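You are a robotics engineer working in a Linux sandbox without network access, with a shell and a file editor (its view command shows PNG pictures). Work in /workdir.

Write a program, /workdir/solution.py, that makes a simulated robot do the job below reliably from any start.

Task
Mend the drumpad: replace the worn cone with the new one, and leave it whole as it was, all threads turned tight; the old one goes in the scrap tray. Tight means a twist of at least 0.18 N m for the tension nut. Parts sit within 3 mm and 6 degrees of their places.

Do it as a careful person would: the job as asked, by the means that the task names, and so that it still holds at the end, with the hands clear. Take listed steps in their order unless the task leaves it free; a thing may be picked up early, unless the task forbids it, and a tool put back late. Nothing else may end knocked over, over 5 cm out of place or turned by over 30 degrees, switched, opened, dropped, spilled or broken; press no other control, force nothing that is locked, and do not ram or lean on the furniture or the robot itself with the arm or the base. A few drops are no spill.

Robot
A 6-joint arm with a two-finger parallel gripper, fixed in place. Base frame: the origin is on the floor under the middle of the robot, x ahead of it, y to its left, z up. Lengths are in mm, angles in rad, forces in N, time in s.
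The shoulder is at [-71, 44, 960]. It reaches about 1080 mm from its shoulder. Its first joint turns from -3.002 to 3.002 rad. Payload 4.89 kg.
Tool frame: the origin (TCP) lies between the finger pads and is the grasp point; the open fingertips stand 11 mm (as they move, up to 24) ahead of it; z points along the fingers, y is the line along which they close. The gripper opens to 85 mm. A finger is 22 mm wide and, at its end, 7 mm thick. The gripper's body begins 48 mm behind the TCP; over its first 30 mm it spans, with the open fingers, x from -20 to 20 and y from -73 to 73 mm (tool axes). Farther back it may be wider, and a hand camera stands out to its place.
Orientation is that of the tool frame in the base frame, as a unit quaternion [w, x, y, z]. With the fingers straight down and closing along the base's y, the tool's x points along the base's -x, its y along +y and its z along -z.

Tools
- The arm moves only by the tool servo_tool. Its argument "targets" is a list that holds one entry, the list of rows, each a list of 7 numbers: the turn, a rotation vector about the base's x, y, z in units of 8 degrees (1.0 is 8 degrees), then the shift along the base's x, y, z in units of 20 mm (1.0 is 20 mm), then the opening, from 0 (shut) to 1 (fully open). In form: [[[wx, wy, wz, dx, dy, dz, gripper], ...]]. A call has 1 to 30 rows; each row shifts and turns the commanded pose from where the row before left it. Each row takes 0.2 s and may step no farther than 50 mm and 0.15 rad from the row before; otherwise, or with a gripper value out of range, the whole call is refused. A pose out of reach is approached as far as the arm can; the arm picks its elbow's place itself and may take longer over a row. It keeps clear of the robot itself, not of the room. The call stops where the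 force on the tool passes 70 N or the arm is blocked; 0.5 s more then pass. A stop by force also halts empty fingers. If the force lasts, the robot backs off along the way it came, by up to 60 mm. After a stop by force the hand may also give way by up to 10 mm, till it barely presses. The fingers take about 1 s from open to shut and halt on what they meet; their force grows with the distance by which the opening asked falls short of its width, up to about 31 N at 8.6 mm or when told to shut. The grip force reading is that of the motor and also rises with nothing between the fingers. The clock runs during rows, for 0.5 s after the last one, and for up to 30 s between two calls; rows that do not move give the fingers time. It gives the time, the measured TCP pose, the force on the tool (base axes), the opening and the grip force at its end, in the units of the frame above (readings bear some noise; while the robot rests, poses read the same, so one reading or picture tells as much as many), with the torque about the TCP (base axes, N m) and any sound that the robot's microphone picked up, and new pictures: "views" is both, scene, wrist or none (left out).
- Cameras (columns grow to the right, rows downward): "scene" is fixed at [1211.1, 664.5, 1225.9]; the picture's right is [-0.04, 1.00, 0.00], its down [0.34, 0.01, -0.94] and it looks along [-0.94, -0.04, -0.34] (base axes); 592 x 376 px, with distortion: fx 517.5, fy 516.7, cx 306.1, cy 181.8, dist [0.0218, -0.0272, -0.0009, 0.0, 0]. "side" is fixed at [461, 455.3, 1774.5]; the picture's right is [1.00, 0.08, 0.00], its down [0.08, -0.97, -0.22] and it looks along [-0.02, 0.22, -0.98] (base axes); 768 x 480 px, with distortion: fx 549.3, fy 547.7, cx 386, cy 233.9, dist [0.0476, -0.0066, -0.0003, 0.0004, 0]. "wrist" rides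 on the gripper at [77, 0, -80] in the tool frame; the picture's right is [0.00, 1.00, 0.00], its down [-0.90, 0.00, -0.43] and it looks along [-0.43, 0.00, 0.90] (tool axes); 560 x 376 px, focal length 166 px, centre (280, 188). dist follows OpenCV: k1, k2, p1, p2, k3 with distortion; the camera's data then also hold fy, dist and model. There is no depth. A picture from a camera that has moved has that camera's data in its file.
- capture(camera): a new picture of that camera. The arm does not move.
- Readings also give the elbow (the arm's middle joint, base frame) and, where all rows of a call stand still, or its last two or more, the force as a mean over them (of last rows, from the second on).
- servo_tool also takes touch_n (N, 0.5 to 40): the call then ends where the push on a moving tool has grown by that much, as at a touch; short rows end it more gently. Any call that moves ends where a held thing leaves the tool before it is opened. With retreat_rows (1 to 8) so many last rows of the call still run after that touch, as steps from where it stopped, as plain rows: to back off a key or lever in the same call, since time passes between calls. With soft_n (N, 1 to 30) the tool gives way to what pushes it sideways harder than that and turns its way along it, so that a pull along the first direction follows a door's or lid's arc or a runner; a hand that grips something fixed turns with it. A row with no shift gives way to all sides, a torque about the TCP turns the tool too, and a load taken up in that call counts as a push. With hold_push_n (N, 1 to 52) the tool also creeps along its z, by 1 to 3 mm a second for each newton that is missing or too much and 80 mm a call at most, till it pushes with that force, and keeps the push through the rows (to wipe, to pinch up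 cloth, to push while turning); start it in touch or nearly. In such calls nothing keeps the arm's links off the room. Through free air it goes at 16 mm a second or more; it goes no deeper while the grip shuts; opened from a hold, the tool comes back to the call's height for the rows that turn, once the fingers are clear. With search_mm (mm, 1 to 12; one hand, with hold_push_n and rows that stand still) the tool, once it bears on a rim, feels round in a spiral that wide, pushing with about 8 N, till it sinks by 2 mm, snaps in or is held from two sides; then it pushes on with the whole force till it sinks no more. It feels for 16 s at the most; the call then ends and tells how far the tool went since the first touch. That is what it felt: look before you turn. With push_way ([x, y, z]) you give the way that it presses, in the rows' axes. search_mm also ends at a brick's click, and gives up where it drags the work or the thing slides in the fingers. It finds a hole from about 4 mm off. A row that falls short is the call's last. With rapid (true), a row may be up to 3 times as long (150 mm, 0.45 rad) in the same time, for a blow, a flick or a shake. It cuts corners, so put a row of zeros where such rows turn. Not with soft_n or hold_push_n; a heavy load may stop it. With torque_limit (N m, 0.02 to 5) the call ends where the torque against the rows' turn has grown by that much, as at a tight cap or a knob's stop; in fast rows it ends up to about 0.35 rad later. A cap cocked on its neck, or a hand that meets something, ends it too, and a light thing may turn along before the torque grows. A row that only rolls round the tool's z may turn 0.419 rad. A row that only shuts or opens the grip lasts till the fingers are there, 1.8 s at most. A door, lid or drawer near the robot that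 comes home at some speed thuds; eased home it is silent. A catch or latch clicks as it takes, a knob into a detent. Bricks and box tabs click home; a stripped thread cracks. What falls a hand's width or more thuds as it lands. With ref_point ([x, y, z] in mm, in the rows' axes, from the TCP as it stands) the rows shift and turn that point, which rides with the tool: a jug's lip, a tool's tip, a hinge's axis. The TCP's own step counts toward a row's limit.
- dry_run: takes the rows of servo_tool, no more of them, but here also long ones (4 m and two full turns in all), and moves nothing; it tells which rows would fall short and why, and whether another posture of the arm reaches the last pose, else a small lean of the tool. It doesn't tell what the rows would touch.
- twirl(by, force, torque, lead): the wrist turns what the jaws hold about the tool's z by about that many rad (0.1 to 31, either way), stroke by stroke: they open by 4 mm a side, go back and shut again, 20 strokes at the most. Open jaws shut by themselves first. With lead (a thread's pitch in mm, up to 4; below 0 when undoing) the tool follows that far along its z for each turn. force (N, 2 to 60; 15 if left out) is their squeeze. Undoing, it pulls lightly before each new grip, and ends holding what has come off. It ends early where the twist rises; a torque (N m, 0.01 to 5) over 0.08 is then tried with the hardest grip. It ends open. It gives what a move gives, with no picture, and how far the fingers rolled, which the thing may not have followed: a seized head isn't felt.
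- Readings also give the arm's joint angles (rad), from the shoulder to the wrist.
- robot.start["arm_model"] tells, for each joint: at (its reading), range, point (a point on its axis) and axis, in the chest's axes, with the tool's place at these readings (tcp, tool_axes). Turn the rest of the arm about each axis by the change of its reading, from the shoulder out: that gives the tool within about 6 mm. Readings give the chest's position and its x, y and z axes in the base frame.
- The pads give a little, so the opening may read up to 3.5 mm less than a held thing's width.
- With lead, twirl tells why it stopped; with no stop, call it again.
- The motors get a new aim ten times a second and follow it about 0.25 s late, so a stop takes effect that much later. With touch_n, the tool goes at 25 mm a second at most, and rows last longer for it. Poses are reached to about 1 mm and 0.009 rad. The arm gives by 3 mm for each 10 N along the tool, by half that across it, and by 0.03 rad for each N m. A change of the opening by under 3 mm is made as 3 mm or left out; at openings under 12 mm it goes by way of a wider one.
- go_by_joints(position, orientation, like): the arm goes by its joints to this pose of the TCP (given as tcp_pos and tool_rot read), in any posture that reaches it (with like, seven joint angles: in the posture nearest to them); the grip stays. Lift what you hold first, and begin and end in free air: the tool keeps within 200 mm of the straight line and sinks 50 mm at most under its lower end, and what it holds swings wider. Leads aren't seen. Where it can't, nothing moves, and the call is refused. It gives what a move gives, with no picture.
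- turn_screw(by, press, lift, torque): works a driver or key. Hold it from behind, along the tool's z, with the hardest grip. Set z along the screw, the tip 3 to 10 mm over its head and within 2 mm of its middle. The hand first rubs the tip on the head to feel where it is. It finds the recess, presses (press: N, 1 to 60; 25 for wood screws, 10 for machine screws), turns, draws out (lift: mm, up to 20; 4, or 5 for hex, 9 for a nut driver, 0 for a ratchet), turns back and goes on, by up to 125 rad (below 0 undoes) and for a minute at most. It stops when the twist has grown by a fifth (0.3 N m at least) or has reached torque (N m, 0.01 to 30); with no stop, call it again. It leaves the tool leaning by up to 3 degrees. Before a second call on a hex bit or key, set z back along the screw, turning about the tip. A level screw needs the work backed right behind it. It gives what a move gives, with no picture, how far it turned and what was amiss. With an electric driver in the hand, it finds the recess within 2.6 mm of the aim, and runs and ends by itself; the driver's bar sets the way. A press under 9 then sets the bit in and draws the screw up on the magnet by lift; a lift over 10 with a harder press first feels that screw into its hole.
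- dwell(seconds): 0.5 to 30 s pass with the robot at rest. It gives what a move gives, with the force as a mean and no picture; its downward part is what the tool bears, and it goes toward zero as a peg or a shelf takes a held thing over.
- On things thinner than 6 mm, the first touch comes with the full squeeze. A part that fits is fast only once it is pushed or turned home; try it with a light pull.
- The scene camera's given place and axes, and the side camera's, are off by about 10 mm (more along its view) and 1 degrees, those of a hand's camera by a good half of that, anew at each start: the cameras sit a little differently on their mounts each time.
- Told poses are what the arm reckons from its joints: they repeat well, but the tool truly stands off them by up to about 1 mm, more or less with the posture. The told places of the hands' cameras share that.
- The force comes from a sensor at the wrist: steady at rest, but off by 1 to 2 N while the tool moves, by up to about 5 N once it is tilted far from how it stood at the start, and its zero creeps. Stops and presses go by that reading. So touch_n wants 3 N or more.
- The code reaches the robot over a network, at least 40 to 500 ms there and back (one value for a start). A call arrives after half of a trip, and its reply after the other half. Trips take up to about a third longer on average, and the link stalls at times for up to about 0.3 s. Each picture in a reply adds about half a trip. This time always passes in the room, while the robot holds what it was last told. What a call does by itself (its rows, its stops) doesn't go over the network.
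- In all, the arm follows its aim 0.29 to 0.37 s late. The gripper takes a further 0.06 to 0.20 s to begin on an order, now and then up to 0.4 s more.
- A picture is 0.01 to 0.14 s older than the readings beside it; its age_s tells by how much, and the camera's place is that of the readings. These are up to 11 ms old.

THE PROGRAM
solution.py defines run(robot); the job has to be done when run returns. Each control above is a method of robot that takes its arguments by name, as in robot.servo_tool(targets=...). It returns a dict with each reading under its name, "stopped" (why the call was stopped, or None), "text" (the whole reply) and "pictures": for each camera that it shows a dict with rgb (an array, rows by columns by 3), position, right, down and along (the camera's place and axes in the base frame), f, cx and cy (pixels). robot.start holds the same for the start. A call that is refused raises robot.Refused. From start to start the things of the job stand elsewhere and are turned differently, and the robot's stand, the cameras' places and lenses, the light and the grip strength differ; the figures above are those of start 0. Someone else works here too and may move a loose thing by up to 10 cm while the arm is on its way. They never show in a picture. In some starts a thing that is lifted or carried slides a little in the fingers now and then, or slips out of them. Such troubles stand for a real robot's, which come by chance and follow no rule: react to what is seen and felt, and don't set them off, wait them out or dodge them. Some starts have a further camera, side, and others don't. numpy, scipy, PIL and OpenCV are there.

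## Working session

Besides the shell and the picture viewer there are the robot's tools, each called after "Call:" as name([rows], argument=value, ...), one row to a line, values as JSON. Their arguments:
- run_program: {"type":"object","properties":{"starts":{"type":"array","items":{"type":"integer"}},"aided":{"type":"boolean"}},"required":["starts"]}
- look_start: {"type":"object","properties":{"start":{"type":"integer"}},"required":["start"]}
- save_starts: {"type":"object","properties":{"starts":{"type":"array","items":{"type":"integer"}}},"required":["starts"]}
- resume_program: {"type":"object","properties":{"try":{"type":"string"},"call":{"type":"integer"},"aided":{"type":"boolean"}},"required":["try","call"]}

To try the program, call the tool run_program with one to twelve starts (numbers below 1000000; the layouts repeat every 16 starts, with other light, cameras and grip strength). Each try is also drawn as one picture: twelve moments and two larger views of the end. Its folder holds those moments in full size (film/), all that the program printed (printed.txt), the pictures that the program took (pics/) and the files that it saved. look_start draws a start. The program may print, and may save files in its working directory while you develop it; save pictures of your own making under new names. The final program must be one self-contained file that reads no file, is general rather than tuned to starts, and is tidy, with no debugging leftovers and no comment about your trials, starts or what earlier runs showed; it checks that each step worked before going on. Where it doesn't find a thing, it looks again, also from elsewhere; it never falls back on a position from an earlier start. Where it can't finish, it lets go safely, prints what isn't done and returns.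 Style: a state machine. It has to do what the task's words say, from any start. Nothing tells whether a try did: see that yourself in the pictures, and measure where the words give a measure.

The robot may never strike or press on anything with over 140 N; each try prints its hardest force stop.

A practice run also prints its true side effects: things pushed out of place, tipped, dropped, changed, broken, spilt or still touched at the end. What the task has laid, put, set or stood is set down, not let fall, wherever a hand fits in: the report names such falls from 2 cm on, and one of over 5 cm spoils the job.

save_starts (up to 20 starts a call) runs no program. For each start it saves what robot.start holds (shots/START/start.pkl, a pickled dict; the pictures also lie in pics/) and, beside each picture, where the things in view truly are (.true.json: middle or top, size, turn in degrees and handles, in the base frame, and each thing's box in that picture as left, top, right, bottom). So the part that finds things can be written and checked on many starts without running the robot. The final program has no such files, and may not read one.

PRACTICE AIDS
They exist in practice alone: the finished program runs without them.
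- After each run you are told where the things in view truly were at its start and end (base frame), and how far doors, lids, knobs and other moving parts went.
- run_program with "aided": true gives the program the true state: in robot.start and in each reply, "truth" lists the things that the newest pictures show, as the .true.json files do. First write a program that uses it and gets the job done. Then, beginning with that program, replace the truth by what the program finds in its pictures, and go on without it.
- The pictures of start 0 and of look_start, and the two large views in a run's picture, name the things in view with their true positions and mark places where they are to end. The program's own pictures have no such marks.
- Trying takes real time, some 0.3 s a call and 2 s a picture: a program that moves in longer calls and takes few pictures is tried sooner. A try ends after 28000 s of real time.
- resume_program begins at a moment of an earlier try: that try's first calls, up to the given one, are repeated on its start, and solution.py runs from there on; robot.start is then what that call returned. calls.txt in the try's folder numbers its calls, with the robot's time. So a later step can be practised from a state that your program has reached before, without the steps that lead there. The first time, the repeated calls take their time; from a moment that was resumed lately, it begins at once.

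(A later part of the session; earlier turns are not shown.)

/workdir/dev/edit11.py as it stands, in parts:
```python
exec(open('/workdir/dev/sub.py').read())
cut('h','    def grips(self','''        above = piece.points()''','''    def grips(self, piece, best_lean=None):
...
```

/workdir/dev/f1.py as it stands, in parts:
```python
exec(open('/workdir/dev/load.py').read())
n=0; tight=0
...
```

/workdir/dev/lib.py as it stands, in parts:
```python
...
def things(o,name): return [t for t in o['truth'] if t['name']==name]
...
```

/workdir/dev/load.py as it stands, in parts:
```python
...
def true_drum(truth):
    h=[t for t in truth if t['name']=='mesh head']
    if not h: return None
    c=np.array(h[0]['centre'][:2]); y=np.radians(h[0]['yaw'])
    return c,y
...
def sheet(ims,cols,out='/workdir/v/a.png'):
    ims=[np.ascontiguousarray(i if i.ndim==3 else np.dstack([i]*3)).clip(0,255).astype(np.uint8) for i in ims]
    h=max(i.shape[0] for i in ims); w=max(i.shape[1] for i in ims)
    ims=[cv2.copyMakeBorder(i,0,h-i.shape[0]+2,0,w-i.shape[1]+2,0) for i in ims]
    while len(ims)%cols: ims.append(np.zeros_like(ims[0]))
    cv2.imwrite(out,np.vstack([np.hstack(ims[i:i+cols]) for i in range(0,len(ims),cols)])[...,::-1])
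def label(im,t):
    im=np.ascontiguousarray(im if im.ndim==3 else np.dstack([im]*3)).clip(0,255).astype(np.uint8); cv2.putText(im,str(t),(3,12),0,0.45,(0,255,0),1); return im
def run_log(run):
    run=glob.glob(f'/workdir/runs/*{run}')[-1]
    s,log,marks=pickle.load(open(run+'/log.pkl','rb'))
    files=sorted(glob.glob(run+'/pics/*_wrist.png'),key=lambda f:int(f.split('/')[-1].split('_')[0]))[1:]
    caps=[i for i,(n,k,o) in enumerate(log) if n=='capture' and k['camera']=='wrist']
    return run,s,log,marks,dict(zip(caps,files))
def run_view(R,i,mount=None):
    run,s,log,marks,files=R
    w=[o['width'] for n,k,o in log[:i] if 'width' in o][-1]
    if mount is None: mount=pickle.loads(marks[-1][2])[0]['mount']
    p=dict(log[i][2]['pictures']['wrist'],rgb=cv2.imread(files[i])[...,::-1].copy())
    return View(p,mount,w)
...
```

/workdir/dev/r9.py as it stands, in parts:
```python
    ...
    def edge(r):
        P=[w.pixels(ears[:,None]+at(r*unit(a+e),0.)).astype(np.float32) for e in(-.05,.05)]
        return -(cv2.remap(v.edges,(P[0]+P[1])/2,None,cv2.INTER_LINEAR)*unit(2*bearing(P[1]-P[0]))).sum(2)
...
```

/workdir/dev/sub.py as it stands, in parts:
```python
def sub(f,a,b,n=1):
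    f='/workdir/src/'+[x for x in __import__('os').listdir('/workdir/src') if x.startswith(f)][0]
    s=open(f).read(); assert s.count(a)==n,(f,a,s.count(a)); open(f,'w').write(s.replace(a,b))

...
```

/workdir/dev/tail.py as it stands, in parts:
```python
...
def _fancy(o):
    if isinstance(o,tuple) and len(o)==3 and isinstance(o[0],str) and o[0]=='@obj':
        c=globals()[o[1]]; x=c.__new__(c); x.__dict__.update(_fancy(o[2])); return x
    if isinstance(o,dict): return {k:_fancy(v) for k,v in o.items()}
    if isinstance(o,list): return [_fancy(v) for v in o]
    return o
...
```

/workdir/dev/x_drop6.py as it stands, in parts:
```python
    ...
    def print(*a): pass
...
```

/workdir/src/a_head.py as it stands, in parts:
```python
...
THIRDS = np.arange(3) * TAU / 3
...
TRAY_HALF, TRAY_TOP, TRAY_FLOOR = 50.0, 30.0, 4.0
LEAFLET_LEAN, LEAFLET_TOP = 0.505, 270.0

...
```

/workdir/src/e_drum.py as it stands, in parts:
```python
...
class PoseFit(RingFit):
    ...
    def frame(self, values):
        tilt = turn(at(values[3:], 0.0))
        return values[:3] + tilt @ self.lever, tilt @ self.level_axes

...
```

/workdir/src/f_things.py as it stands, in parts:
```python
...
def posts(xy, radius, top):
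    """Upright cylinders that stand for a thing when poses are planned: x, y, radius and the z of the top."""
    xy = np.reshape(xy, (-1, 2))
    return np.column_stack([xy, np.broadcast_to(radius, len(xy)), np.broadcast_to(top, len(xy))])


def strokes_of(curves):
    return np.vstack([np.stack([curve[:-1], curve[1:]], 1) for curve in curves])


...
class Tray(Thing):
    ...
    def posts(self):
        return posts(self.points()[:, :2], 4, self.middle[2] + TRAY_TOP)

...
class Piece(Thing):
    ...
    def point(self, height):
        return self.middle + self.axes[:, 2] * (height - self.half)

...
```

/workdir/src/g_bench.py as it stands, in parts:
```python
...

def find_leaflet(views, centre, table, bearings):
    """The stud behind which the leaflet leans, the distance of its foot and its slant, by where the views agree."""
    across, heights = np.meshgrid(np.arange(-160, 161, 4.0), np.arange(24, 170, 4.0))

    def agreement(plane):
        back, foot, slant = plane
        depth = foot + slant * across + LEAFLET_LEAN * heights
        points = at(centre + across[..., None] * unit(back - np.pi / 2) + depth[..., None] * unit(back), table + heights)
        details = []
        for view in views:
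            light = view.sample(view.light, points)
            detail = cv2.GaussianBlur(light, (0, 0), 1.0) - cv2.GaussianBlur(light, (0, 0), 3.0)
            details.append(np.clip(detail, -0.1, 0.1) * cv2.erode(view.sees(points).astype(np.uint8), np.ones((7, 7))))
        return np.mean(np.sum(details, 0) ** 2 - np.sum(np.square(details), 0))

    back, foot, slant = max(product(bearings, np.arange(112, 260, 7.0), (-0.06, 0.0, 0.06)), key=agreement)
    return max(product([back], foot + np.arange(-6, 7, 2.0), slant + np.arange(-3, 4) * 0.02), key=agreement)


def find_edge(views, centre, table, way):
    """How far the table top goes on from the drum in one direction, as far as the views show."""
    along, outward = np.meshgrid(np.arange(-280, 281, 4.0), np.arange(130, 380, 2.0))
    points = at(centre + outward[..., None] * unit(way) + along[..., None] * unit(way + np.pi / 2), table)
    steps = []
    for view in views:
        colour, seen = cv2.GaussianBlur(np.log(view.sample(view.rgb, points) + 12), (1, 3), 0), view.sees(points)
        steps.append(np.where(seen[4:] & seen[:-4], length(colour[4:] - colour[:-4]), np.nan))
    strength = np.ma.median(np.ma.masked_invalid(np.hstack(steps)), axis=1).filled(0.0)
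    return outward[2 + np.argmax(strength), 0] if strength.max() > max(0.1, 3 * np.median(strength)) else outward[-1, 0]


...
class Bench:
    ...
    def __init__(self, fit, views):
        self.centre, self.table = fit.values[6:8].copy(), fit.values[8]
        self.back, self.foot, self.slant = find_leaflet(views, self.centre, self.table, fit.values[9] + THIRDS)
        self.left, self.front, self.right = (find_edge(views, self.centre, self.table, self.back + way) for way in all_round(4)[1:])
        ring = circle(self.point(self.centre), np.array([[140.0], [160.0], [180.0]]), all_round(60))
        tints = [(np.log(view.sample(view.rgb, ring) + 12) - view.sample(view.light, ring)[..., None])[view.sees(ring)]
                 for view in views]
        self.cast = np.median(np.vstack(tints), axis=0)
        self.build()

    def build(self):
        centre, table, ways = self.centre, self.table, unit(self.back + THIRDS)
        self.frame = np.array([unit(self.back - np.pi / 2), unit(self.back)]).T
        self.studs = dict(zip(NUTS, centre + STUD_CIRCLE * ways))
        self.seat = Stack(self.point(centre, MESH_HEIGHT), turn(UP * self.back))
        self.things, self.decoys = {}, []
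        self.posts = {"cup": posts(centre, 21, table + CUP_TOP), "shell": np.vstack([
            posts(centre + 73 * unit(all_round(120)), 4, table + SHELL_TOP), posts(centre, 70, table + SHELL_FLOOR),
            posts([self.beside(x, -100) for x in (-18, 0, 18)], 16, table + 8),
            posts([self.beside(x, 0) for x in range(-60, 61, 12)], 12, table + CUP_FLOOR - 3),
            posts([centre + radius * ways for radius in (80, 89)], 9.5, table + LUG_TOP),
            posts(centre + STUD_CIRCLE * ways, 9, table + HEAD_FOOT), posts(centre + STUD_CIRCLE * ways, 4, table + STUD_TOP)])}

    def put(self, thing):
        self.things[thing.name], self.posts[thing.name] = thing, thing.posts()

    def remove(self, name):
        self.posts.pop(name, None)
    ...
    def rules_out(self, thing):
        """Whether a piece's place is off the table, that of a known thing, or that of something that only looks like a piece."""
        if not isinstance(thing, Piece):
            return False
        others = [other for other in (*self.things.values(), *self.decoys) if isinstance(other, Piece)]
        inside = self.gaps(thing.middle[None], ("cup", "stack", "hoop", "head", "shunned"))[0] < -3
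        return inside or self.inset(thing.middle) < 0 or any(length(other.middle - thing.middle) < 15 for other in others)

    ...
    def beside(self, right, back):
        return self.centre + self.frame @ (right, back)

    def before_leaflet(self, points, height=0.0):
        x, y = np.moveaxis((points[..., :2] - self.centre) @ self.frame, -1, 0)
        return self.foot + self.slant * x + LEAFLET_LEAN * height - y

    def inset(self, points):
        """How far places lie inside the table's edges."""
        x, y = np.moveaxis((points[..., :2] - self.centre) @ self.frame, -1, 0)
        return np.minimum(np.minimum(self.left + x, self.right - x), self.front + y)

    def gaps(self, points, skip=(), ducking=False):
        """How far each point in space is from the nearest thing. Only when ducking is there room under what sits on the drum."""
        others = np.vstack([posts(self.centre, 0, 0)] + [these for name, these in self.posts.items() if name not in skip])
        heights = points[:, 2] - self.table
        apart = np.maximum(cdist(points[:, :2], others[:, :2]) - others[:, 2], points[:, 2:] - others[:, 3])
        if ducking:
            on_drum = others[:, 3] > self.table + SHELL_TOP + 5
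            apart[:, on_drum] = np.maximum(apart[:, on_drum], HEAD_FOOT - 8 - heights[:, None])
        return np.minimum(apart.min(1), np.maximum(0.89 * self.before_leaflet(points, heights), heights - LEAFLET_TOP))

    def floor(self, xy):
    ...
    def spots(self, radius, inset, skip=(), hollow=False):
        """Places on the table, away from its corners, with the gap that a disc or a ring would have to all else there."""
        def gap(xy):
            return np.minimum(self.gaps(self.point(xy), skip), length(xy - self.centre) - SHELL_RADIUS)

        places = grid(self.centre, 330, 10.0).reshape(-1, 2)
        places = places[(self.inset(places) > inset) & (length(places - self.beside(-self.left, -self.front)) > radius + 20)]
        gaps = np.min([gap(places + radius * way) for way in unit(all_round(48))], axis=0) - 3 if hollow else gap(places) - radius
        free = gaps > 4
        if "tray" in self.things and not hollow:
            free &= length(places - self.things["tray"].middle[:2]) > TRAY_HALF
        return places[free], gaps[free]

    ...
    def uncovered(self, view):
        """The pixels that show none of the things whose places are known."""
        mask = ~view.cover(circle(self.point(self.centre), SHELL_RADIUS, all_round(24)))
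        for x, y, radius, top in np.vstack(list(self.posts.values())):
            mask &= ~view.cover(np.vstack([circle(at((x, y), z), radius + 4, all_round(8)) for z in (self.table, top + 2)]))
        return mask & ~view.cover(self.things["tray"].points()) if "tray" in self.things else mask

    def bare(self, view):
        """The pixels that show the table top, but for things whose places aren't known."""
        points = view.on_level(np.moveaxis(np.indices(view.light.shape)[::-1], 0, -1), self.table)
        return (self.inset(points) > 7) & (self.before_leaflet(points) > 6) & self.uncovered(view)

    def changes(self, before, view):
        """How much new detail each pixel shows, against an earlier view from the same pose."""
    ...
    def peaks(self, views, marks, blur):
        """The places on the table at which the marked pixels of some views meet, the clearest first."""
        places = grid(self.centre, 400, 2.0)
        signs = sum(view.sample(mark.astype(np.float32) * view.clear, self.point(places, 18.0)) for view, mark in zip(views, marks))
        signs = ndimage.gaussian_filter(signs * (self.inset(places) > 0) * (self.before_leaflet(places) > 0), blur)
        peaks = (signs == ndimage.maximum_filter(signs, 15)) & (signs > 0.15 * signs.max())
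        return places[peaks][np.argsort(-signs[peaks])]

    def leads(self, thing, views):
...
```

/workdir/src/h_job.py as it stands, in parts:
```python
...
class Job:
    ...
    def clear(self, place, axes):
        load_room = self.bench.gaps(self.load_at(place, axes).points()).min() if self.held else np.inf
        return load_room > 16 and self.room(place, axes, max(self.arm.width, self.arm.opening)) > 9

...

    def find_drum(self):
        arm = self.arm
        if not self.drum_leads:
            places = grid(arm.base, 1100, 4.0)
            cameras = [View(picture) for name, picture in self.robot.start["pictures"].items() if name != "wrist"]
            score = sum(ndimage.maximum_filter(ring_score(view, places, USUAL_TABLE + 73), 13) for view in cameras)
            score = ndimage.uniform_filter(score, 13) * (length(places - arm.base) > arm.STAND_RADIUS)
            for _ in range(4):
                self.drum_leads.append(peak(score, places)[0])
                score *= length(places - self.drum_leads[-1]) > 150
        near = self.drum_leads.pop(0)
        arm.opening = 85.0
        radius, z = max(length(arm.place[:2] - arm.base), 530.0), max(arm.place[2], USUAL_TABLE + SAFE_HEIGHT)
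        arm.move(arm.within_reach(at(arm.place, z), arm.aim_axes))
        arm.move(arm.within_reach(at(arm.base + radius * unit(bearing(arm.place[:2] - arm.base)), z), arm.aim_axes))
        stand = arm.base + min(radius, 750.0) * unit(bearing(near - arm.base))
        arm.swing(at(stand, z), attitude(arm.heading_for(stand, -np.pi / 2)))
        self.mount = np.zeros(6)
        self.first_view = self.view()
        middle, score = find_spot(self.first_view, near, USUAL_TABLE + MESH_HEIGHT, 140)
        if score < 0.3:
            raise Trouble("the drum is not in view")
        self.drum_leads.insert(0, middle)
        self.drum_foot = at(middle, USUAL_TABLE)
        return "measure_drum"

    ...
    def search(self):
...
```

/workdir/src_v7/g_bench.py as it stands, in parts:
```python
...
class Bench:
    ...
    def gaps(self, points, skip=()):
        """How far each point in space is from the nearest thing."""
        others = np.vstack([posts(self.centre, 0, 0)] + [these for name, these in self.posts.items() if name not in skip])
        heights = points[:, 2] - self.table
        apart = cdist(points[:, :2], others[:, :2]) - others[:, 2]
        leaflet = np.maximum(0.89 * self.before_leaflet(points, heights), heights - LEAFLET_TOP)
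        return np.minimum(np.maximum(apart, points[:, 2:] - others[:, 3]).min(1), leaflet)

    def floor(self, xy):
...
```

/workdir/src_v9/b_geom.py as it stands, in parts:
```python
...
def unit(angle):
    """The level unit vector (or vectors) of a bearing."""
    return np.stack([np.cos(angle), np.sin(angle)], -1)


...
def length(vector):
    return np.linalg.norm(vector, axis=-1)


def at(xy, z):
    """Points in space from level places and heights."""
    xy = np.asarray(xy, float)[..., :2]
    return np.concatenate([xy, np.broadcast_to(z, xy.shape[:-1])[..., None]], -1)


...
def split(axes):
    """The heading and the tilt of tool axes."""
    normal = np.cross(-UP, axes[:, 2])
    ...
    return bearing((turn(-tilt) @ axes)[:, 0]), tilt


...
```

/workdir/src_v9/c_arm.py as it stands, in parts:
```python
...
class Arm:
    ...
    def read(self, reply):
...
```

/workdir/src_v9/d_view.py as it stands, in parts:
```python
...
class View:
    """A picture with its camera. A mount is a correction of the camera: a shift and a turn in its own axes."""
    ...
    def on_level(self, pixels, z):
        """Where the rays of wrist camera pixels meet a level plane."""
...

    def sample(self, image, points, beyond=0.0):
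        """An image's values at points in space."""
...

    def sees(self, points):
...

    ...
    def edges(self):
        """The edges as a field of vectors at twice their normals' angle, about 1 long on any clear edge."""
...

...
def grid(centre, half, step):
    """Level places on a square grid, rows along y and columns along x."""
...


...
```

```bash
cd /workdir; python - <<'E'
import glob,re,numpy as np
tr=[];fa=[]
for f in sorted(glob.glob('runs/0[2-4]*/notes.txt')):
    L=open(f).read().split('\n')
    for a,b in zip(L,L[1:]):
        if ' close ' in a and 'TRUTH' in b:
            m=re.search(r'close \[(.*?)\] (\S+) (\S+) (\S+)',a); p=np.array(m[1].split(),float)
            t=re.search(r'TRUTH \(\[(.*?)\]',b)
            if not t: continue
            t=np.array(t[1].split(','),float)
            nxt=' '.join(L[L.index(b):L.index(b)+3])
            prev=[l for l in L[:L.index(a)] if '> search' in l][-1]
            (tr if np.linalg.norm(p-t)<9 else fa).append((float(m[4]),f.split('/')[1],prev.split('search')[1].strip(),m[2],np.round(np.linalg.norm(p-t))))
print(len(tr),len(fa))
print('true',np.round(np.percentile([x[0] for x in tr],[0,2,5,10,25,50,75]),3))
for x in sorted(tr)[:25]: print(x)
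print('false')
for x in sorted(fa)[::-1]:
    if 'start170' not in x[1]: print(x)
E
```

```text
819 259
true [0.177 0.217 0.234 0.255 0.296 0.378 0.436]
(0.177, '040_start178', 'second nut', '1.33', np.float64(1.0))
(0.177, '041_start182', 'second nut', '3.142', np.float64(1.0))
(0.184, '040_start177', 'second nut', '1.33', np.float64(1.0))
(0.191, '040_start177', 'second nut', '1.33', np.float64(0.0))
(0.191, '040_start182', 'bench', '3.142', np.float64(1.0))
(0.201, '039_start178', 'second nut', '1.33', np.float64(4.0))
(0.201, '040_start182', 'second nut', '1.571', np.float64(1.0))
(0.202, '031_start184', 'bench', '3.142', np.float64(2.0))
(0.206, '025_start166', 'second nut', '1.33', np.float64(1.0))
(0.206, '039_start181', 'second nut', '3.142', np.float64(1.0))
(0.207, '040_start180', 'second nut', '1.33', np.float64(2.0))
(0.212, '031_start186', 'second nut', '1.33', np.float64(2.0))
(0.214, '031_start186', 'bench', '1.33', np.float64(1.0))
(0.214, '040_start177', 'second nut', '1.33', np.float64(0.0))
(0.214, '040_start182', 'second nut', '3.142', np.float64(1.0))
(0.216, '039_start179', 'second nut', '1.33', np.float64(1.0))
(0.217, '023_start159', 'bench', '1.33', np.float64(0.0))
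(0.218, '023_start159', 'bench', '1.33', np.float64(0.0))
(0.218, '039_start179', 'second nut', '1.33', np.float64(1.0))
(0.219, '040_start182', 'second nut', '1.33', np.float64(1.0))
(0.22, '031_start186', 'second nut', '1.33', np.float64(2.0))
(0.22, '040_start182', 'second nut', '1.33', np.float64(1.0))
(0.221, '023_start159', 'bench', '1.33', np.float64(0.0))
(0.223, '023_start159', 'bench', '1.33', np.float64(1.0))
(0.224, '023_start159', 'bench', '1.33', np.float64(0.0))
false
(0.367, '030_start179', 'new cone', '2.15', np.float64(10.0))
(0.363, '027_start172', 'bench', '0.0', np.float64(44.0))
(0.352, '027_start172', 'worn cone', '1.571', np.float64(462.0))
(0.338, '027_start172', 'worn cone', '0.0', np.float64(55.0))
(0.338, '027_start172', 'bench', '0.0', np.float64(48.0))
(0.338, '027_start172', 'bench', '0.0', np.float64(47.0))
(0.337, '042_start173', 'new cone', '2.15', np.float64(11.0))
(0.337, '030_start179', 'worn cone', '2.15', np.float64(10.0))
(0.336, '027_start172', 'bench', '1.571', np.float64(459.0))
(0.332, '027_start172', 'bench', '1.571', np.float64(456.0))
(0.328, '027_start172', 'worn cone', '1.571', np.float64(459.0))
(0.327, '027_start172', 'worn cone', '0.0', np.float64(45.0))
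(0.323, '027_start172', 'worn cone', '1.571', np.float64(455.0))
(0.322, '027_start172', 'worn cone', '1.571', np.float64(453.0))
(0.318, '027_start171', 'worn cone', '0.0', np.float64(52.0))
(0.317, '027_start171', 'worn cone', '2.15', np.float64(10.0))
(0.314, '027_start172', 'worn cone', '1.571', np.float64(450.0))
(0.312, '027_start171', 'worn cone', '0.0', np.float64(50.0))
(0.311, '027_start171', 'bench', '0.0', np.float64(53.0))
(0.31, '027_start173', 'new cone', '2.15', np.float64(11.0))
(0.308, '027_start172', 'bench', '1.571', np.float64(453.0))
(0.308, '027_start171', 'worn cone', '0.0', np.float64(57.0))
(0.308, '027_start171', 'bench', '0.0', np.float64(50.0))
(0.305, '027_start171', 'worn cone', '2.15', np.float64(10.0))
(0.302, '027_start172', 'bench', '1.571', np.float64(455.0))
(0.301, '027_start171', 'bench', '0.0', np.float64(50.0))
(0.3, '027_start171', 'bench', '0.0', np.float64(48.0))
(0.299, '027_start171', 'bench', '0.0', np.float64(54.0))
(0.298, '027_start175', 'new cone', '0.0', np.float64(55.0))
(0.297, '027_start175', 'bench', '0.0', np.float64(57.0))
(0.294, '027_start172', 'bench', '1.571', np.float64(466.0))
(0.293, '027_start171', 'bench', '0.0', np.float64(50.0))
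(0.293, '027_start171', 'bench', '0.0', np.float64(50.0))
(0.292, '027_start171', 'bench', '0.0', np.float64(50.0))
(0.29, '027_start175', 'bench', '0.0', np.float64(57.0))
(0.289, '027_start175', 'bench', '0.0', np.float64(53.0))
(0.285, '027_start173', 'worn cone', '0.0', np.float64(165.0))
(0.284, '027_start175', 'bench', '0.0', np.float64(56.0))
(0.281, '027_start175', 'bench', '0.0', np.float64(58.0))
(0.281, '027_start175', 'bench', '0.0', np.float64(53.0))
(0.281, '027_start171', 'worn cone', '2.15', np.float64(17.0))
(0.279, '027_start175', 'bench', '0.0', np.float64(57.0))
(0.278, '027_start175', 'bench', '0.0', np.float64(56.0))
(0.278, '027_start175', 'bench', '0.0', np.float64(52.0))
(0.277, '027_start175', 'bench', '0.0', np.float64(56.0))
(0.275, '027_start173', 'bench', '2.15', np.float64(19.0))
(0.274, '027_start175', 'bench', '0.0', np.float64(56.0))
(0.274, '027_start175', 'bench', '0.0', np.float64(56.0))
(0.273, '027_start174', 'worn cone', '0.0', np.float64(15.0))
(0.27, '027_start173', 'new cone', '2.15', np.float64(14.0))
(0.27, '027_start172', 'bench', '2.15', np.float64(477.0))
(0.269, '027_start175', 'new cone', '0.0', np.float64(57.0))
(0.269, '027_start172', 'bench', '2.15', np.float64(17.0))
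(0.265, '027_start172', 'worn cone', '2.15', np.float64(17.0))
(0.263, '030_start172', 'bench', '2.15', np.float64(11.0))
(0.263, '027_start175', 'bench', '0.0', np.float64(56.0))
(0.263, '027_start172', 'worn cone', '2.15', np.float64(17.0))
(0.263, '027_start172', 'worn cone', '2.15', np.float64(17.0))
(0.263, '027_start171', 'bench', '2.15', np.float64(13.0))
(0.261, '030_start172', 'worn cone', '2.15', np.float64(11.0))
(0.261, '027_start173', 'bench', '2.15', np.float64(19.0))
(0.26, '027_start173', 'bench', '2.15', np.float64(18.0))
(0.26, '027_start171', 'bench', '0.0', np.float64(9.0))
(0.259, '027_start175', 'bench', '1.571', np.float64(14.0))
(0.259, '027_start173', 'bench', '2.15', np.float64(19.0))
(0.259, '027_start172', 'bench', '2.15', np.float64(15.0))
(0.259, '027_start172', 'bench', '1.571', np.float64(451.0))
(0.258, '027_start172', 'worn cone', '0.0', np.float64(9.0))
(0.258, '027_start172', 'bench', '1.571', np.float64(468.0))
(0.258, '027_start171', 'bench', '2.15', np.float64(15.0))
(0.257, '027_start173', 'bench', '2.15', np.float64(19.0))
(0.256, '027_start173', 'new cone', '2.15', np.float64(20.0))
(0.256, '027_start173', 'bench', '2.15', np.float64(19.0))
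(0.256, '027_start172', 'worn cone', '2.15', np.float64(16.0))
(0.256, '027_start172', 'worn cone', '2.15', np.float64(15.0))
(0.256, '027_start171', 'bench', '0.0', np.float64(9.0))
(0.255, '027_start173', 'new cone', '2.15', np.float64(15.0))
(0.254, '027_start173', 'bench', '2.15', np.float64(18.0))
(0.254, '027_start172', 'bench', '2.15', np.float64(15.0))
(0.253, '027_start175', 'bench', '1.571', np.float64(13.0))
(0.253, '027_start173', 'bench', '2.15', np.float64(19.0))
(0.253, '027_start171', 'bench', '0.0', np.float64(9.0))
(0.252, '027_start173', 'bench', '2.15', np.float64(18.0))
(0.252, '027_start171', 'bench', '0.0', np.float64(10.0))
(0.252, '027_start171', 'bench', '0.0', np.float64(9.0))
(0.251, '027_start175', 'bench', '1.571', np.float64(13.0))
(0.251, '027_start173', 'bench', '2.15', np.float64(16.0))
(0.251, '027_start172', 'worn cone', '2.15', np.float64(10.0))
(0.251, '027_start172', 'worn cone', '1.571', np.float64(472.0))
(0.25, '031_start184', 'bench', '1.33', np.float64(354.0))
(0.25, '027_start173', 'bench', '2.15', np.float64(33.0))
(0.25, '027_start173', 'bench', '2.15', np.float64(20.0))
(0.25, '027_start173', 'bench', '2.15', np.float64(19.0))
(0.25, '027_start171', 'bench', '0.0', np.float64(10.0))
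(0.244, '027_start173', 'new cone', '2.15', np.float64(18.0))
(0.243, '031_start184', 'second nut', '1.33', np.float64(355.0))
(0.243, '027_start173', 'bench', '2.15', np.float64(18.0))
(0.242, '031_start186', 'second nut', '1.33', np.float64(218.0))
(0.242, '031_start186', 'bench', '1.33', np.float64(160.0))
(0.242, '031_start184', 'second nut', '1.33', np.float64(355.0))
(0.24, '031_start186', 'bench', '1.33', np.float64(134.0))
(0.24, '027_start173', 'new cone', '2.15', np.float64(18.0))
(0.24, '026_start168', 'second nut', '3.142', np.float64(27.0))
(0.239, '031_start186', 'bench', '1.33', np.float64(159.0))
(0.237, '031_start184', 'bench', '1.33', np.float64(355.0))
(0.236, '027_start173', 'new cone', '2.15', np.float64(33.0))
(0.235, '031_start186', 'bench', '1.33', np.float64(160.0))
(0.235, '031_start184', 'bench', '1.33', np.float64(352.0))
(0.233, '027_start173', 'bench', '2.15', np.float64(19.0))
(0.232, '031_start187', 'second nut', '1.571', np.float64(83.0))
(0.23, '031_start186', 'second nut', '1.33', np.float64(159.0))
(0.23, '031_start184', 'second nut', '1.33', np.float64(358.0))
(0.229, '031_start187', 'second nut', '1.33', np.float64(83.0))
(0.229, '031_start184', 'bench', '1.33', np.float64(355.0))
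(0.229, '026_start168', 'bench', '3.142', np.float64(27.0))
(0.228, '031_start184', 'bench', '1.33', np.float64(357.0))
(0.228, '031_start184', 'bench', '1.33', np.float64(354.0))
(0.227, '031_start187', 'second nut', '1.33', np.float64(83.0))
(0.226, '026_start168', 'second nut', '3.142', np.float64(25.0))
(0.223, '031_start186', 'second nut', '1.33', np.float64(218.0))
(0.223, '031_start183', 'bench', '1.33', np.float64(99.0))
(0.222, '031_start184', 'bench', '1.33', np.float64(357.0))
(0.218, '031_start187', 'second nut', '1.33', np.float64(83.0))
(0.218, '031_start184', 'bench', '1.33', np.float64(355.0))
(0.217, '031_start187', 'second nut', '1.33', np.float64(83.0))
(0.217, '031_start187', 'bench', '1.33', np.float64(86.0))
(0.217, '031_start183', 'second nut', '1.33', np.float64(97.0))
(0.216, '031_start186', 'bench', '1.33', np.float64(159.0))
(0.216, '031_start186', 'bench', '1.33', np.float64(159.0))
(0.215, '031_start166', 'bench', '1.33', np.float64(133.0))
(0.213, '031_start187', 'second nut', '1.33', np.float64(252.0))
(0.213, '031_start187', 'second nut', '1.33', np.float64(83.0))
(0.213, '031_start186', 'bench', '1.33', np.float64(132.0))
(0.213, '031_start183', 'bench', '1.33', np.float64(102.0))
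(0.213, '026_start168', 'second nut', '3.142', np.float64(26.0))
(0.211, '031_start183', 'bench', '1.33', np.float64(98.0))
(0.211, '031_start183', 'bench', '1.33', np.float64(96.0))
(0.211, '031_start166', 'second nut', '1.571', np.float64(132.0))
(0.21, '026_start168', 'bench', '3.142', np.float64(25.0))
(0.209, '031_start186', 'second nut', '1.571', np.float64(131.0))
(0.209, '031_start184', 'bench', '1.33', np.float64(356.0))
(0.209, '031_start183', 'second nut', '1.33', np.float64(96.0))
(0.208, '031_start183', 'bench', '1.33', np.float64(96.0))
(0.208, '026_start168', 'second nut', '3.142', np.float64(25.0))
(0.208, '026_start168', 'bench', '3.142', np.float64(26.0))
(0.207, '031_start187', 'second nut', '1.33', np.float64(246.0))
(0.207, '031_start183', 'bench', '1.33', np.float64(101.0))
(0.207, '026_start168', 'second nut', '3.142', np.float64(26.0))
(0.206, '031_start187', 'bench', '1.33', np.float64(82.0))
(0.206, '031_start183', 'second nut', '1.33', np.float64(101.0))
(0.206, '031_start183', 'bench', '1.571', np.float64(132.0))
(0.204, '031_start187', 'bench', '1.33', np.float64(86.0))
(0.204, '031_start184', 'second nut', '1.571', np.float64(119.0))
(0.204, '031_start184', 'second nut', '1.33', np.float64(355.0))
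(0.204, '031_start184', 'second nut', '1.33', np.float64(355.0))
(0.204, '026_start169', 'second nut', '3.142', np.float64(14.0))
(0.204, '026_start168', 'second nut', '3.142', np.float64(24.0))
(0.203, '031_start187', 'bench', '1.33', np.float64(100.0))
(0.202, '031_start184', 'second nut', '1.33', np.float64(355.0))
(0.202, '031_start184', 'bench', '1.33', np.float64(337.0))
(0.202, '031_start184', 'bench', '1.33', np.float64(132.0))
(0.202, '031_start183', 'bench', '1.33', np.float64(101.0))
(0.202, '026_start168', 'bench', '3.142', np.float64(25.0))
(0.201, '031_start187', 'second nut', '1.571', np.float64(83.0))
(0.201, '031_start187', 'second nut', '1.33', np.float64(230.0))
(0.201, '031_start187', 'bench', '1.33', np.float64(246.0))
(0.201, '031_start184', 'second nut', '1.33', np.float64(356.0))
(0.201, '031_start184', 'second nut', '1.33', np.float64(356.0))
(0.2, '031_start166', 'bench', '1.33', np.float64(131.0))
(0.199, '031_start183', 'bench', '1.33', np.float64(99.0))
(0.198, '031_start166', 'bench', '1.33', np.float64(111.0))
(0.197, '031_start187', 'second nut', '1.33', np.float64(239.0))
(0.196, '031_start187', 'second nut', '1.33', np.float64(251.0))
(0.195, '031_start187', 'bench', '1.33', np.float64(94.0))
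(0.192, '031_start187', 'second nut', '1.33', np.float64(242.0))
(0.191, '031_start184', 'bench', '1.33', np.float64(354.0))
(0.191, '031_start183', 'bench', '1.33', np.float64(94.0))
(0.19, '031_start187', 'bench', '1.33', np.float64(231.0))
(0.19, '031_start184', 'bench', '1.33', np.float64(355.0))
(0.189, '031_start183', 'bench', '1.33', np.float64(92.0))
(0.188, '031_start187', 'bench', '1.33', np.float64(254.0))
(0.188, '031_start187', 'bench', '1.33', np.float64(219.0))
(0.188, '031_start166', 'bench', '1.33', np.float64(113.0))
(0.187, '031_start187', 'bench', '1.33', np.float64(248.0))
(0.187, '031_start166', 'bench', '1.571', np.float64(122.0))
(0.186, '031_start187', 'bench', '1.571', np.float64(133.0))
(0.186, '031_start187', 'bench', '1.33', np.float64(240.0))
(0.185, '031_start184', 'bench', '1.33', np.float64(356.0))
(0.184, '031_start187', 'bench', '1.33', np.float64(257.0))
(0.181, '031_start187', 'second nut', '1.33', np.float64(112.0))
(0.18, '031_start187', 'bench', '1.33', np.float64(95.0))
(0.177, '031_start187', 'second nut', '1.571', np.float64(133.0))
(0.177, '031_start166', 'bench', '1.33', np.float64(119.0))
(0.176, '031_start187', 'bench', '1.33', np.float64(244.0))
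(0.175, '031_start166', 'bench', '1.33', np.float64(115.0))
(0.173, '031_start187', 'bench', '1.33', np.float64(248.0))
```

```bash
cd /workdir; cat > dev/l3.py <<'E'
exec(open('dev/load.py').read())
import os,sys
runs=[r for r in sorted(glob.glob('runs/0[1-4]*')) if os.path.exists(r+'/log.pkl')]
truth={}
for r in runs:
    try: s,log,marks=pickle.load(open(r+'/log.pkl','rb'))
    except Exception: continue
    lay=int(r.split('start')[1])%16
    if lay in truth: continue
    T=[t for n,k,o in log[:20] for t in o.get('truth',[])]
    L=[t for t in T if t['name']=='leaflet']; d=true_drum(T)
    if L and d: truth[lay]=np.array(L[0]['centre'][:2])
    if len(truth)==16: break
print(len(truth))
out=[]; seen=set()
for r in runs[::-1]:
    st=int(r.split('start')[1])
    if st in seen: continue
    try:
        R=run_log(r.split('/')[1])
        if R[3][0][0]!='find_drum': continue
        m=R[3][2]; d=_fancy(pickle.loads(m[2])[0]); b=d['bench']
        if b is None: continue
        caps=[i for i in sorted(R[4]) if i<m[1]][-7:]
        out.append((r,st,[(dict(R[2][i][2]['pictures']['wrist'],rgb=cv2.imread(R[4][i])[...,::-1].copy())) for i in caps],d['mount'],b.centre,b.table,b.back,b.foot,b.slant,((truth[st%16]-b.centre)@b.frame)[0]))
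        seen.add(st)
    except Exception as e: print(r,repr(e)[:60])
print(len(out)); pickle.dump(out,open('dev/leaf.pkl','wb'))
print(sorted({(o[1]%16,round(o[-1]/5)*5) for o in out}))
E
python dev/l3.py 2>&1 | tail -8 | cut -c1-600
```

```text
runs/015_start52 KeyError('bench')
runs/015_start51 KeyError('bench')
runs/015_start50 KeyError('bench')
runs/015_start49 KeyError('bench')
runs/013_start5 KeyError('bench')
runs/013_start0 KeyError('bench')
108
[(0, 5), (0, 10), (1, 40), (2, -40), (2, -35), (3, -45), (4, -30), (5, -15), (6, -15), (6, -10), (7, -25), (8, -50), (8, -45), (9, -65), (10, 30), (10, 35), (11, -85), (11, -80), (12, 10), (13, -80), (14, -55), (15, -80)]
```

```bash
cd /workdir; cat > dev/l4.py <<'E'
exec(open('dev/load.py').read())
D=pickle.load(open('dev/leaf.pkl','rb'))
LEAFLET_HALF=210.0
def step_profile(views, points):
    steps = []
    for view in views:
        colour, seen = cv2.GaussianBlur(np.log(view.sample(view.rgb, points) + 12), (1, 3), 0), view.sees(points)
        steps.append(np.where(seen[4:] & seen[:-4], length(colour[4:] - colour[:-4]), np.nan))
    return np.ma.median(np.ma.masked_invalid(np.hstack(steps)), axis=1).filled(0.0)
ims=[];errs=[]
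for r,st,pics,mount,centre,table,back,foot,slant,true in D:
    views=[View(p,mount,85.0) for p in pics]
    heights,across=np.meshgrid(np.arange(24,170,4.0),np.arange(-340,341,2.0))
    depth=foot+slant*across+LEAFLET_LEAN*heights
    points=at(centre+across[...,None]*unit(back-np.pi/2)+depth[...,None]*unit(back),table+heights)
    s=step_profile(views,points); x=across[2:-2,0]
    s=ndimage.maximum_filter1d(s,3)
    both=s[:-210]*s[210:]; mid=x[105:-105]
    k=np.argmax(both); rest=both[np.abs(mid-mid[k])>14].max()
    errs.append((round(mid[k]-true),round(float(both[k]/rest),1),st))
    if len(ims)<6: ims.append(label(np.swapaxes(views[1].sample(views[1].rgb,points),0,1)[::-1].repeat(4,0).repeat(2,1),st))
print(sorted(errs))
sheet(ims,2)
E
python dev/l4.py
```

```text
[(-55, 1.2, 103), (-13, 6.5, 104), (-11, 7.3, 179), (-11, 16.1, 131), (-9, 8.0, 115), (-9, 17.5, 83), (-7, 4.8, 147), (-7, 5.4, 152), (-7, 29.8, 118), (-7, 47.5, 162), (-6, 7.0, 124), (-6, 15.0, 168), (-6, 15.4, 88), (-6, 18.4, 99), (-6, 18.5, 146), (-6, 25.8, 105), (-6, 32.4, 89), (-6, 82.6, 121), (-6, 168.4, 108), (-5, 10.4, 174), (-5, 13.9, 140), (-5, 15.5, 172), (-5, 15.9, 144), (-5, 35.0, 185), (-5, 35.6, 125), (-5, 79.4, 137), (-5, 84.4, 153), (-4, 13.6, 178), (-4, 14.1, 148), (-4, 16.1, 102), (-4, 18.5, 82), (-4, 19.1, 156), (-4, 19.8, 86), (-4, 20.1, 154), (-4, 22.9, 130), (-4, 25.1, 166), (-4, 37.2, 190), (-4, 38.9, 128), (-4, 63.3, 98), (-3, 10.4, 150), (-3, 10.5, 136), (-3, 16.9, 184), (-3, 21.4, 158), (-3, 22.3, 142), (-3, 25.0, 157), (-3, 26.6, 114), (-3, 30.0, 169), (-2, 2.8, 106), (-2, 3.6, 74), (-2, 15.4, 170), (-2, 27.7, 173), (-2, 36.8, 109), (-2, 36.9, 132), (-2, 64.7, 164), (-2, 107.8, 161), (-1, 5.7, 183), (-1, 8.0, 110), (-1, 9.8, 182), (-1, 11.0, 84), (-1, 11.1, 186), (-1, 13.9, 87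), (-1, 17.5, 176), (-1, 20.1, 123), (-1, 20.4, 81), (-1, 20.4, 141), (-1, 21.1, 163), (-1, 24.1, 180), (-1, 28.8, 80), (-1, 31.3, 93), (-1, 32.7, 138), (-1, 46.1, 100), (0, 2.6, 135), (0, 11.2, 171), (0, 11.3, 167), (0, 22.3, 120), (0, 26.7, 139), (0, 27.3, 91), (0, 37.1, 116), (0, 60.7, 187), (1, 6.1, 126), (1, 16.9, 134), (1, 28.7, 79), (1, 29.9, 111), (1, 40.5, 129), (1, 65.2, 133), (1, 70.4, 175), (2, 9.4, 119), (2, 16.3, 160), (2, 23.8, 177), (2, 30.7, 159), (2, 32.5, 107), (2, 43.9, 143), (2, 54.1, 165), (2, 66.5, 112), (3, 6.5, 149), (3, 9.3, 122), (3, 9.4, 181), (3, 17.7, 151), (3, 39.5, 127), (3, 42.2, 101), (3, 44.4, 155), (3, 51.6, 85), (4, 5.4, 113), (4, 14.9, 96), (4, 26.8, 117), (5, 3.8, 193), (6, 3.2, 145), (6, 14.1, 97)]
```

View /workdir/v/a.png

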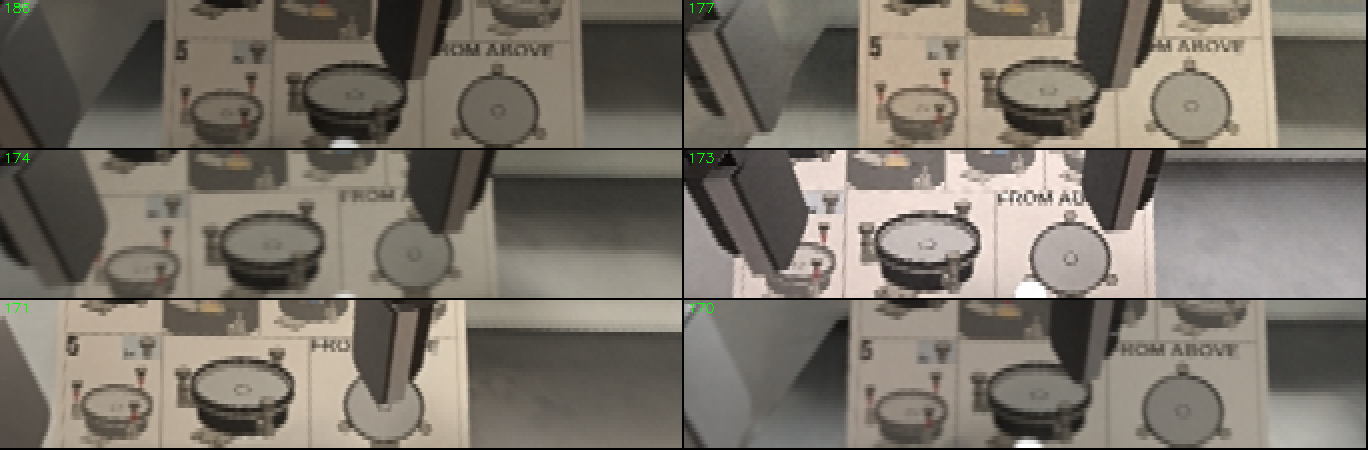

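```bash
cd /workdir; cp -r src src_v10; cat dev/sub.py; cat > dev/edit14.py <<'E'
exec(open('dev/sub.py').read())
sub('a','LEAFLET_LEAN, LEAFLET_TOP = 0.505, 270.0','LEAFLET_LEAN, LEAFLET_TOP, LEAFLET_HALF, LEAFLET_DEPTH = 0.505, 270.0, 210.0, 190.0')
sub('g','''def find_leaflet(views, centre, table, bearings):
    """The stud behind which the leaflet leans, the distance of its foot and its slant, by where the views agree."""
    across, heights = np.meshgrid(np.arange(-160, 161, 4.0), np.arange(24, 170, 4.0))

    def agreement(plane):
        back, foot, slant = plane
        depth = foot + slant * across + LEAFLET_LEAN * heights
        points = at(centre + across[..., None] * unit(back - np.pi / 2) + depth[..., None] * unit(back), table + heights)
        details = []
''','''def colour_steps(views, points):
    """How clearly the colour changes from row to row of a grid of points, for all but the two outer rows at each end."""
    steps = []
    for view in views:
        colour, seen = cv2.GaussianBlur(np.log(view.sample(view.rgb, points) + 12), (1, 3), 0), view.sees(points)
        steps.append(np.where(seen[4:] & seen[:-4], length(colour[4:] - colour[:-4]), np.nan))
    return np.ma.median(np.ma.masked_invalid(np.hstack(steps)), axis=1).filled(0.0)


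def find_leaflet(views, centre, table, bearings):
    """The stud behind which the leaflet leans, the distance of its foot, its slant and how far to the right its middle is."""
    def face(plane, half, step):
        back, foot, slant = plane
        heights, across = np.meshgrid(np.arange(24, 170, 4.0), np.arange(-half, half + 1, step))
        depth = foot + slant * across + LEAFLET_LEAN * heights
        return at(centre + across[..., None] * unit(back - np.pi / 2) + depth[..., None] * unit(back), table + heights)

    def agreement(plane):
        points, details = face(plane, 160, 4.0), []
''')
sub('g','''    return max(product([back], foot + np.arange(-6, 7, 2.0), slant + np.arange(-3, 4) * 0.02), key=agreement)
''','''    plane = max(product([back], foot + np.arange(-6, 7, 2.0), slant + np.arange(-3, 4) * 0.02), key=agreement)
    steps = ndimage.maximum_filter1d(colour_steps(views, face(plane, 344, 2.0)), 5)
    both_ends = steps[:-int(LEAFLET_HALF)] * steps[int(LEAFLET_HALF):]
    return *plane, 2.0 * np.argmax(ndimage.uniform_filter1d(both_ends, 3)) - 340 + LEAFLET_HALF
''')
sub('g','''    points = at(centre + outward[..., None] * unit(way) + along[..., None] * unit(way + np.pi / 2), table)
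    steps = []
    for view in views:
        colour, seen = cv2.GaussianBlur(np.log(view.sample(view.rgb, points) + 12), (1, 3), 0), view.sees(points)
        steps.append(np.where(seen[4:] & seen[:-4], length(colour[4:] - colour[:-4]), np.nan))
    strength = np.ma.median(np.ma.masked_invalid(np.hstack(steps)), axis=1).filled(0.0)
''','''    strength = colour_steps(views, at(centre + outward[..., None] * unit(way) + along[..., None] * unit(way + np.pi / 2), table))
''')
sub('g','self.back, self.foot, self.slant = find_leaflet(','self.back, self.foot, self.slant, self.leaflet_middle = find_leaflet(')
sub('g','self.things, self.decoys = {}, []','self.things, self.decoys, self.cornered = {}, [], False')
sub('g','''        self.things[thing.name], self.posts[thing.name] = thing, thing.posts()
''','''        self.things[thing.name], self.posts[thing.name] = thing, thing.posts()
        self.cornered |= self.before_leaflet(thing.middle) < 15 and self.beside_leaflet(thing.middle) > 0
''')
sub('g','''        return inside or self.inset(thing.middle) < 0 or any(''','''        inside |= self.off_leaflet(thing.middle) < 0
        return inside or self.inset(thing.middle) < 0 or any(''')
sub('g','''    def inset(self, points):
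        """How far places lie inside the table's edges."""
        x, y = np.moveaxis((points[..., :2] - self.centre) @ self.frame, -1, 0)
        return np.minimum(np.minimum(self.left + x, self.right - x), self.front + y)

    def gaps(self, points, skip=(), ducking=False):
        """How far each point in space is from the nearest thing. Only when ducking is there room under what sits on the drum."""
''','''    def beside_leaflet(self, points):
        return np.abs((points[..., :2] - self.centre) @ self.frame[:, 0] - self.leaflet_middle) - LEAFLET_HALF

    def off_leaflet(self, points):
        return np.maximum(self.before_leaflet(points, points[..., 2] - self.table), self.beside_leaflet(points))

    def leaflet_foot(self):
        """Strokes along the leaflet's lower edge."""
        return strokes_of([self.point([self.beside(x, self.foot + self.slant * x) for x in self.leaflet_middle + np.arange(-10, 11) * LEAFLET_HALF / 10])])

    def inset(self, points):
        """How far places lie inside the table's edges."""
        x, y = np.moveaxis((points[..., :2] - self.centre) @ self.frame, -1, 0)
        return np.min([self.left + x, self.right - x, self.front + y, self.foot + LEAFLET_DEPTH - y], axis=0)

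    def gaps(self, points, skip=(), ducking=False):
        """How far each point in space is from the nearest thing.

        Only when ducking is there room under what sits on the drum, and beside the leaflet only once something has got there.
        """
''')
sub('g','''        return np.minimum(apart.min(1), np.maximum(0.89 * self.before_leaflet(points, heights), heights - LEAFLET_TOP))
''','''        leaflet = np.maximum(0.89 * self.before_leaflet(points, heights), heights - LEAFLET_TOP)
        return np.minimum(apart.min(1), np.maximum(leaflet, self.beside_leaflet(points) - 6) if self.cornered else leaflet)
''')
sub('g','        free = gaps > 4\n','        free = (gaps > 4) & (self.before_leaflet(places) > radius)\n')
sub('g','''        points = view.on_level(np.moveaxis(np.indices(view.light.shape)[::-1], 0, -1), self.table)
        return (self.inset(points) > 7) & (self.before_leaflet(points) > 6) & self.uncovered(view)
''','''        points = view.on_level(np.moveaxis(np.indices(view.light.shape)[::-1], 0, -1), self.table)
        past_leaflet = self.off_leaflet(np.linspace(points, view.place, 8)).min(0) > 6
        return (self.inset(points) > 7) & past_leaflet & self.uncovered(view)
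''')
sub('g','''        places = grid(self.centre, 400, 2.0)
        signs = sum(view.sample(mark.astype(np.float32) * view.clear, self.point(places, 18.0)) for view, mark in zip(views, marks))
        signs = ndimage.gaussian_filter(signs * (self.inset(places) > 0) * (self.before_leaflet(places) > 0), blur)
        peaks = (signs == ndimage.maximum_filter(signs, 15)) & (signs > 0.15 * signs.max())
        return places[peaks][np.argsort(-signs[peaks])]
''','''        places = self.point(grid(self.centre, 400, 2.0), 18.0)
        signs = sum(view.sample(mark.astype(np.float32) * view.clear, places) for view, mark in zip(views, marks))
        signs = ndimage.gaussian_filter(signs * (self.inset(places) > 0) * (self.off_leaflet(places) > 5), blur)
        peaks = (signs == ndimage.maximum_filter(signs, 15)) & (signs > 0.15 * signs.max())
        return places[peaks][np.argsort(-signs[peaks]), :2]
''')
E
python dev/edit14.py; cat > dev/l5.py <<'E'
exec(open('dev/load.py').read())
from multiprocessing import Pool
D=pickle.load(open('dev/leaf.pkl','rb'))
def f(d):
    r,st,pics,mount,centre,table,back,foot,slant,true=d
    views=[View(p,mount,85.0) for p in pics]
    b,fo,sl,mid=find_leaflet(views,centre,table,back+THIRDS)
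    return round(mid-true),st,round(fo-foot),round(sl-slant,2),round(b-back,2)
with Pool(4) as p: out=p.map(f,D)
print(sorted(o[:2] for o in out)[:8],sorted(o[:2] for o in out)[-6:]); print([o for o in out if any(o[2:])])
E
nproc; time python dev/l5.py
```

```text
def sub(f,a,b,n=1):
    f='/workdir/src/'+[x for x in __import__('os').listdir('/workdir/src') if x.startswith(f)][0]
    s=open(f).read(); assert s.count(a)==n,(f,a,s.count(a)); open(f,'w').write(s.replace(a,b))

def cut(f,start,end,new):
    p='/workdir/src/'+[x for x in __import__('os').listdir('/workdir/src') if x.startswith(f)][0]; s=open(p).read(); i=s.index(start); j=s.index(end,i) if end else len(s); open(p,'w').write(s[:i]+new+s[j:])
2
[(-51, 103), (-13, 104), (-11, 115), (-9, 136), (-9, 179), (-8, 99), (-8, 108), (-7, 83)] [(4, 117), (4, 145), (4, 177), (5, 181), (6, 97), (6, 112)]
[(4, 177, 2, np.float64(0.02), np.float64(0.0)), (-1, 174, 0, np.float64(0.02), np.float64(0.0)), (-9, 179, 2, np.float64(0.02), np.float64(0.0)), (5, 181, -5, np.float64(0.02), np.float64(0.0)), (1, 176, 2, np.float64(0.0), np.float64(0.0)), (-3, 193, -2, np.float64(-0.06), np.float64(0.0)), (-3, 169, 0, np.float64(-0.02), np.float64(0.0)), (2, 159, -2, np.float64(0.02), np.float64(0.0)), (-1, 163, 1, np.float64(-0.04), np.float64(0.0)), (0, 160, -2, np.float64(-0.02), np.float64(0.0)), (-2, 154, 2, np.float64(0.0), np.float64(0.0)), (-7, 153, -2, np.float64(-0.02), np.float64(0.0)), (-5, 152, 0, np.float64(0.04), np.float64(0.0)), (1, 149, 0, np.float64(-0.02), np.float64(0.0)), (0, 148, -4, np.float64(0.02), np.float64(0.0)), (-5, 147, 1, np.float64(0.0), np.float64(0.0)), (-2, 146, -2, np.float64(0.02), np.float64(0.0)), (4, 145, 0, np.float64(-0.02), np.float64(0.0)), (1, 144, -2, np.float64(0.04), np.float64(0.0)), (2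, 143, -1, np.float64(0.0), np.float64(0.0)), (-5, 140, -1, np.float64(-0.0), np.float64(0.0)), (-9, 136, -2, np.float64(-0.04), np.float64(0.0)), (2, 135, -2, np.float64(0.02), np.float64(0.0)), (-1, 134, 0, np.float64(-0.02), np.float64(0.0)), (-4, 132, 4, np.float64(-0.02), np.float64(0.0)), (-3, 131, 2, np.float64(0.12), np.float64(0.0)), (0, 128, 0, np.float64(0.04), np.float64(0.0)), (1, 126, -2, np.float64(0.0), np.float64(0.0)), (3, 122, 1, np.float64(0.0), np.float64(0.0)), (-4, 120, -2, np.float64(-0.06), np.float64(0.0)), (0, 119, 0, np.float64(-0.02), np.float64(0.0)), (-3, 118, -2, np.float64(0.04), np.float64(0.0)), (-11, 115, -4, np.float64(0.02), np.float64(0.0)), (6, 112, -1, np.float64(0.02), np.float64(0.0)), (1, 110, 1, np.float64(0.02), np.float64(0.0)), (-8, 108, -1, np.float64(0.0), np.float64(0.0)), (-8, 99, -2, np.float64(-0.02), np.float64(0.0)), (4, 96, 2, np.float64(0.0), np.float64(0.0)), (2, 106, 0, np.float64(0.02), np.float64(0.0)), (-6, 105, 1, np.float64(0.0), np.float64(0.0)), (-51, 103, -2, np.float64(0.02), np.float64(0.0)), (-4, 102, -2, np.float64(0.0), np.float64(0.0)), (3, 100, -2, np.float64(0.04), np.float64(0.0)), (-6, 88, -2, np.float64(0.0), np.float64(0.0)), (-3, 87, 0, np.float64(-0.02), np.float64(0.0)), (-7, 83, -2, np.float64(0.02), np.float64(0.0)), (3, 79, -1, np.float64(-0.02), np.float64(0.0))]
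real	0m39.830s
user	1m15.073s
sys	0m0.812s
```

```bash
cd /workdir; cat > dev/l6.py <<'E'
exec(open('dev/load.py').read())
new=find_leaflet
s=open('src_v10/g_bench.py').read(); exec(s[:s.index('def find_edge')]); old=find_leaflet
D=pickle.load(open('dev/leaf.pkl','rb'))
for d in D:
    r,st,pics,mount,centre,table,back,foot,slant,true=d
    if st not in(177,181,193,131): continue
    views=[View(p,mount,85.0) for p in pics]
    print(r,np.round([back,foot,slant],2),np.round(old(views,centre,table,back+THIRDS),2),np.round(new(views,centre,table,back+THIRDS),2))
    if st==181: sheet([v.rgb*(0.5+0.5*v.clear[...,None]) for v in views],3)
E
python dev/l6.py; ls runs/041_start181/pics | grep png | sort -n | head -14 | tr '\n' ' '; head -24 runs/041_start181/calls.txt
```

```text
runs/042_start177 [  1.57 161.     0.04] [  1.57 163.     0.06] [  1.57 163.     0.06  44.  ]
runs/039_start181 [  2.35 168.     0.06] [  2.35 163.     0.08] [  2.35 163.     0.08 -12.  ]
runs/033_start193 [  1.57 165.     0.06] [  1.57 163.     0.  ] [  1.57 163.     0.    36.  ]
runs/020_start131 [  2.36 175.    -0.06] [  2.36 177.     0.06] [  2.36 177.     0.06 -46.  ]ls: cannot access 'runs/041_start181/pics': No such file or directory
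head: cannot open 'runs/041_start181/calls.txt' for reading: No such file or directory
```

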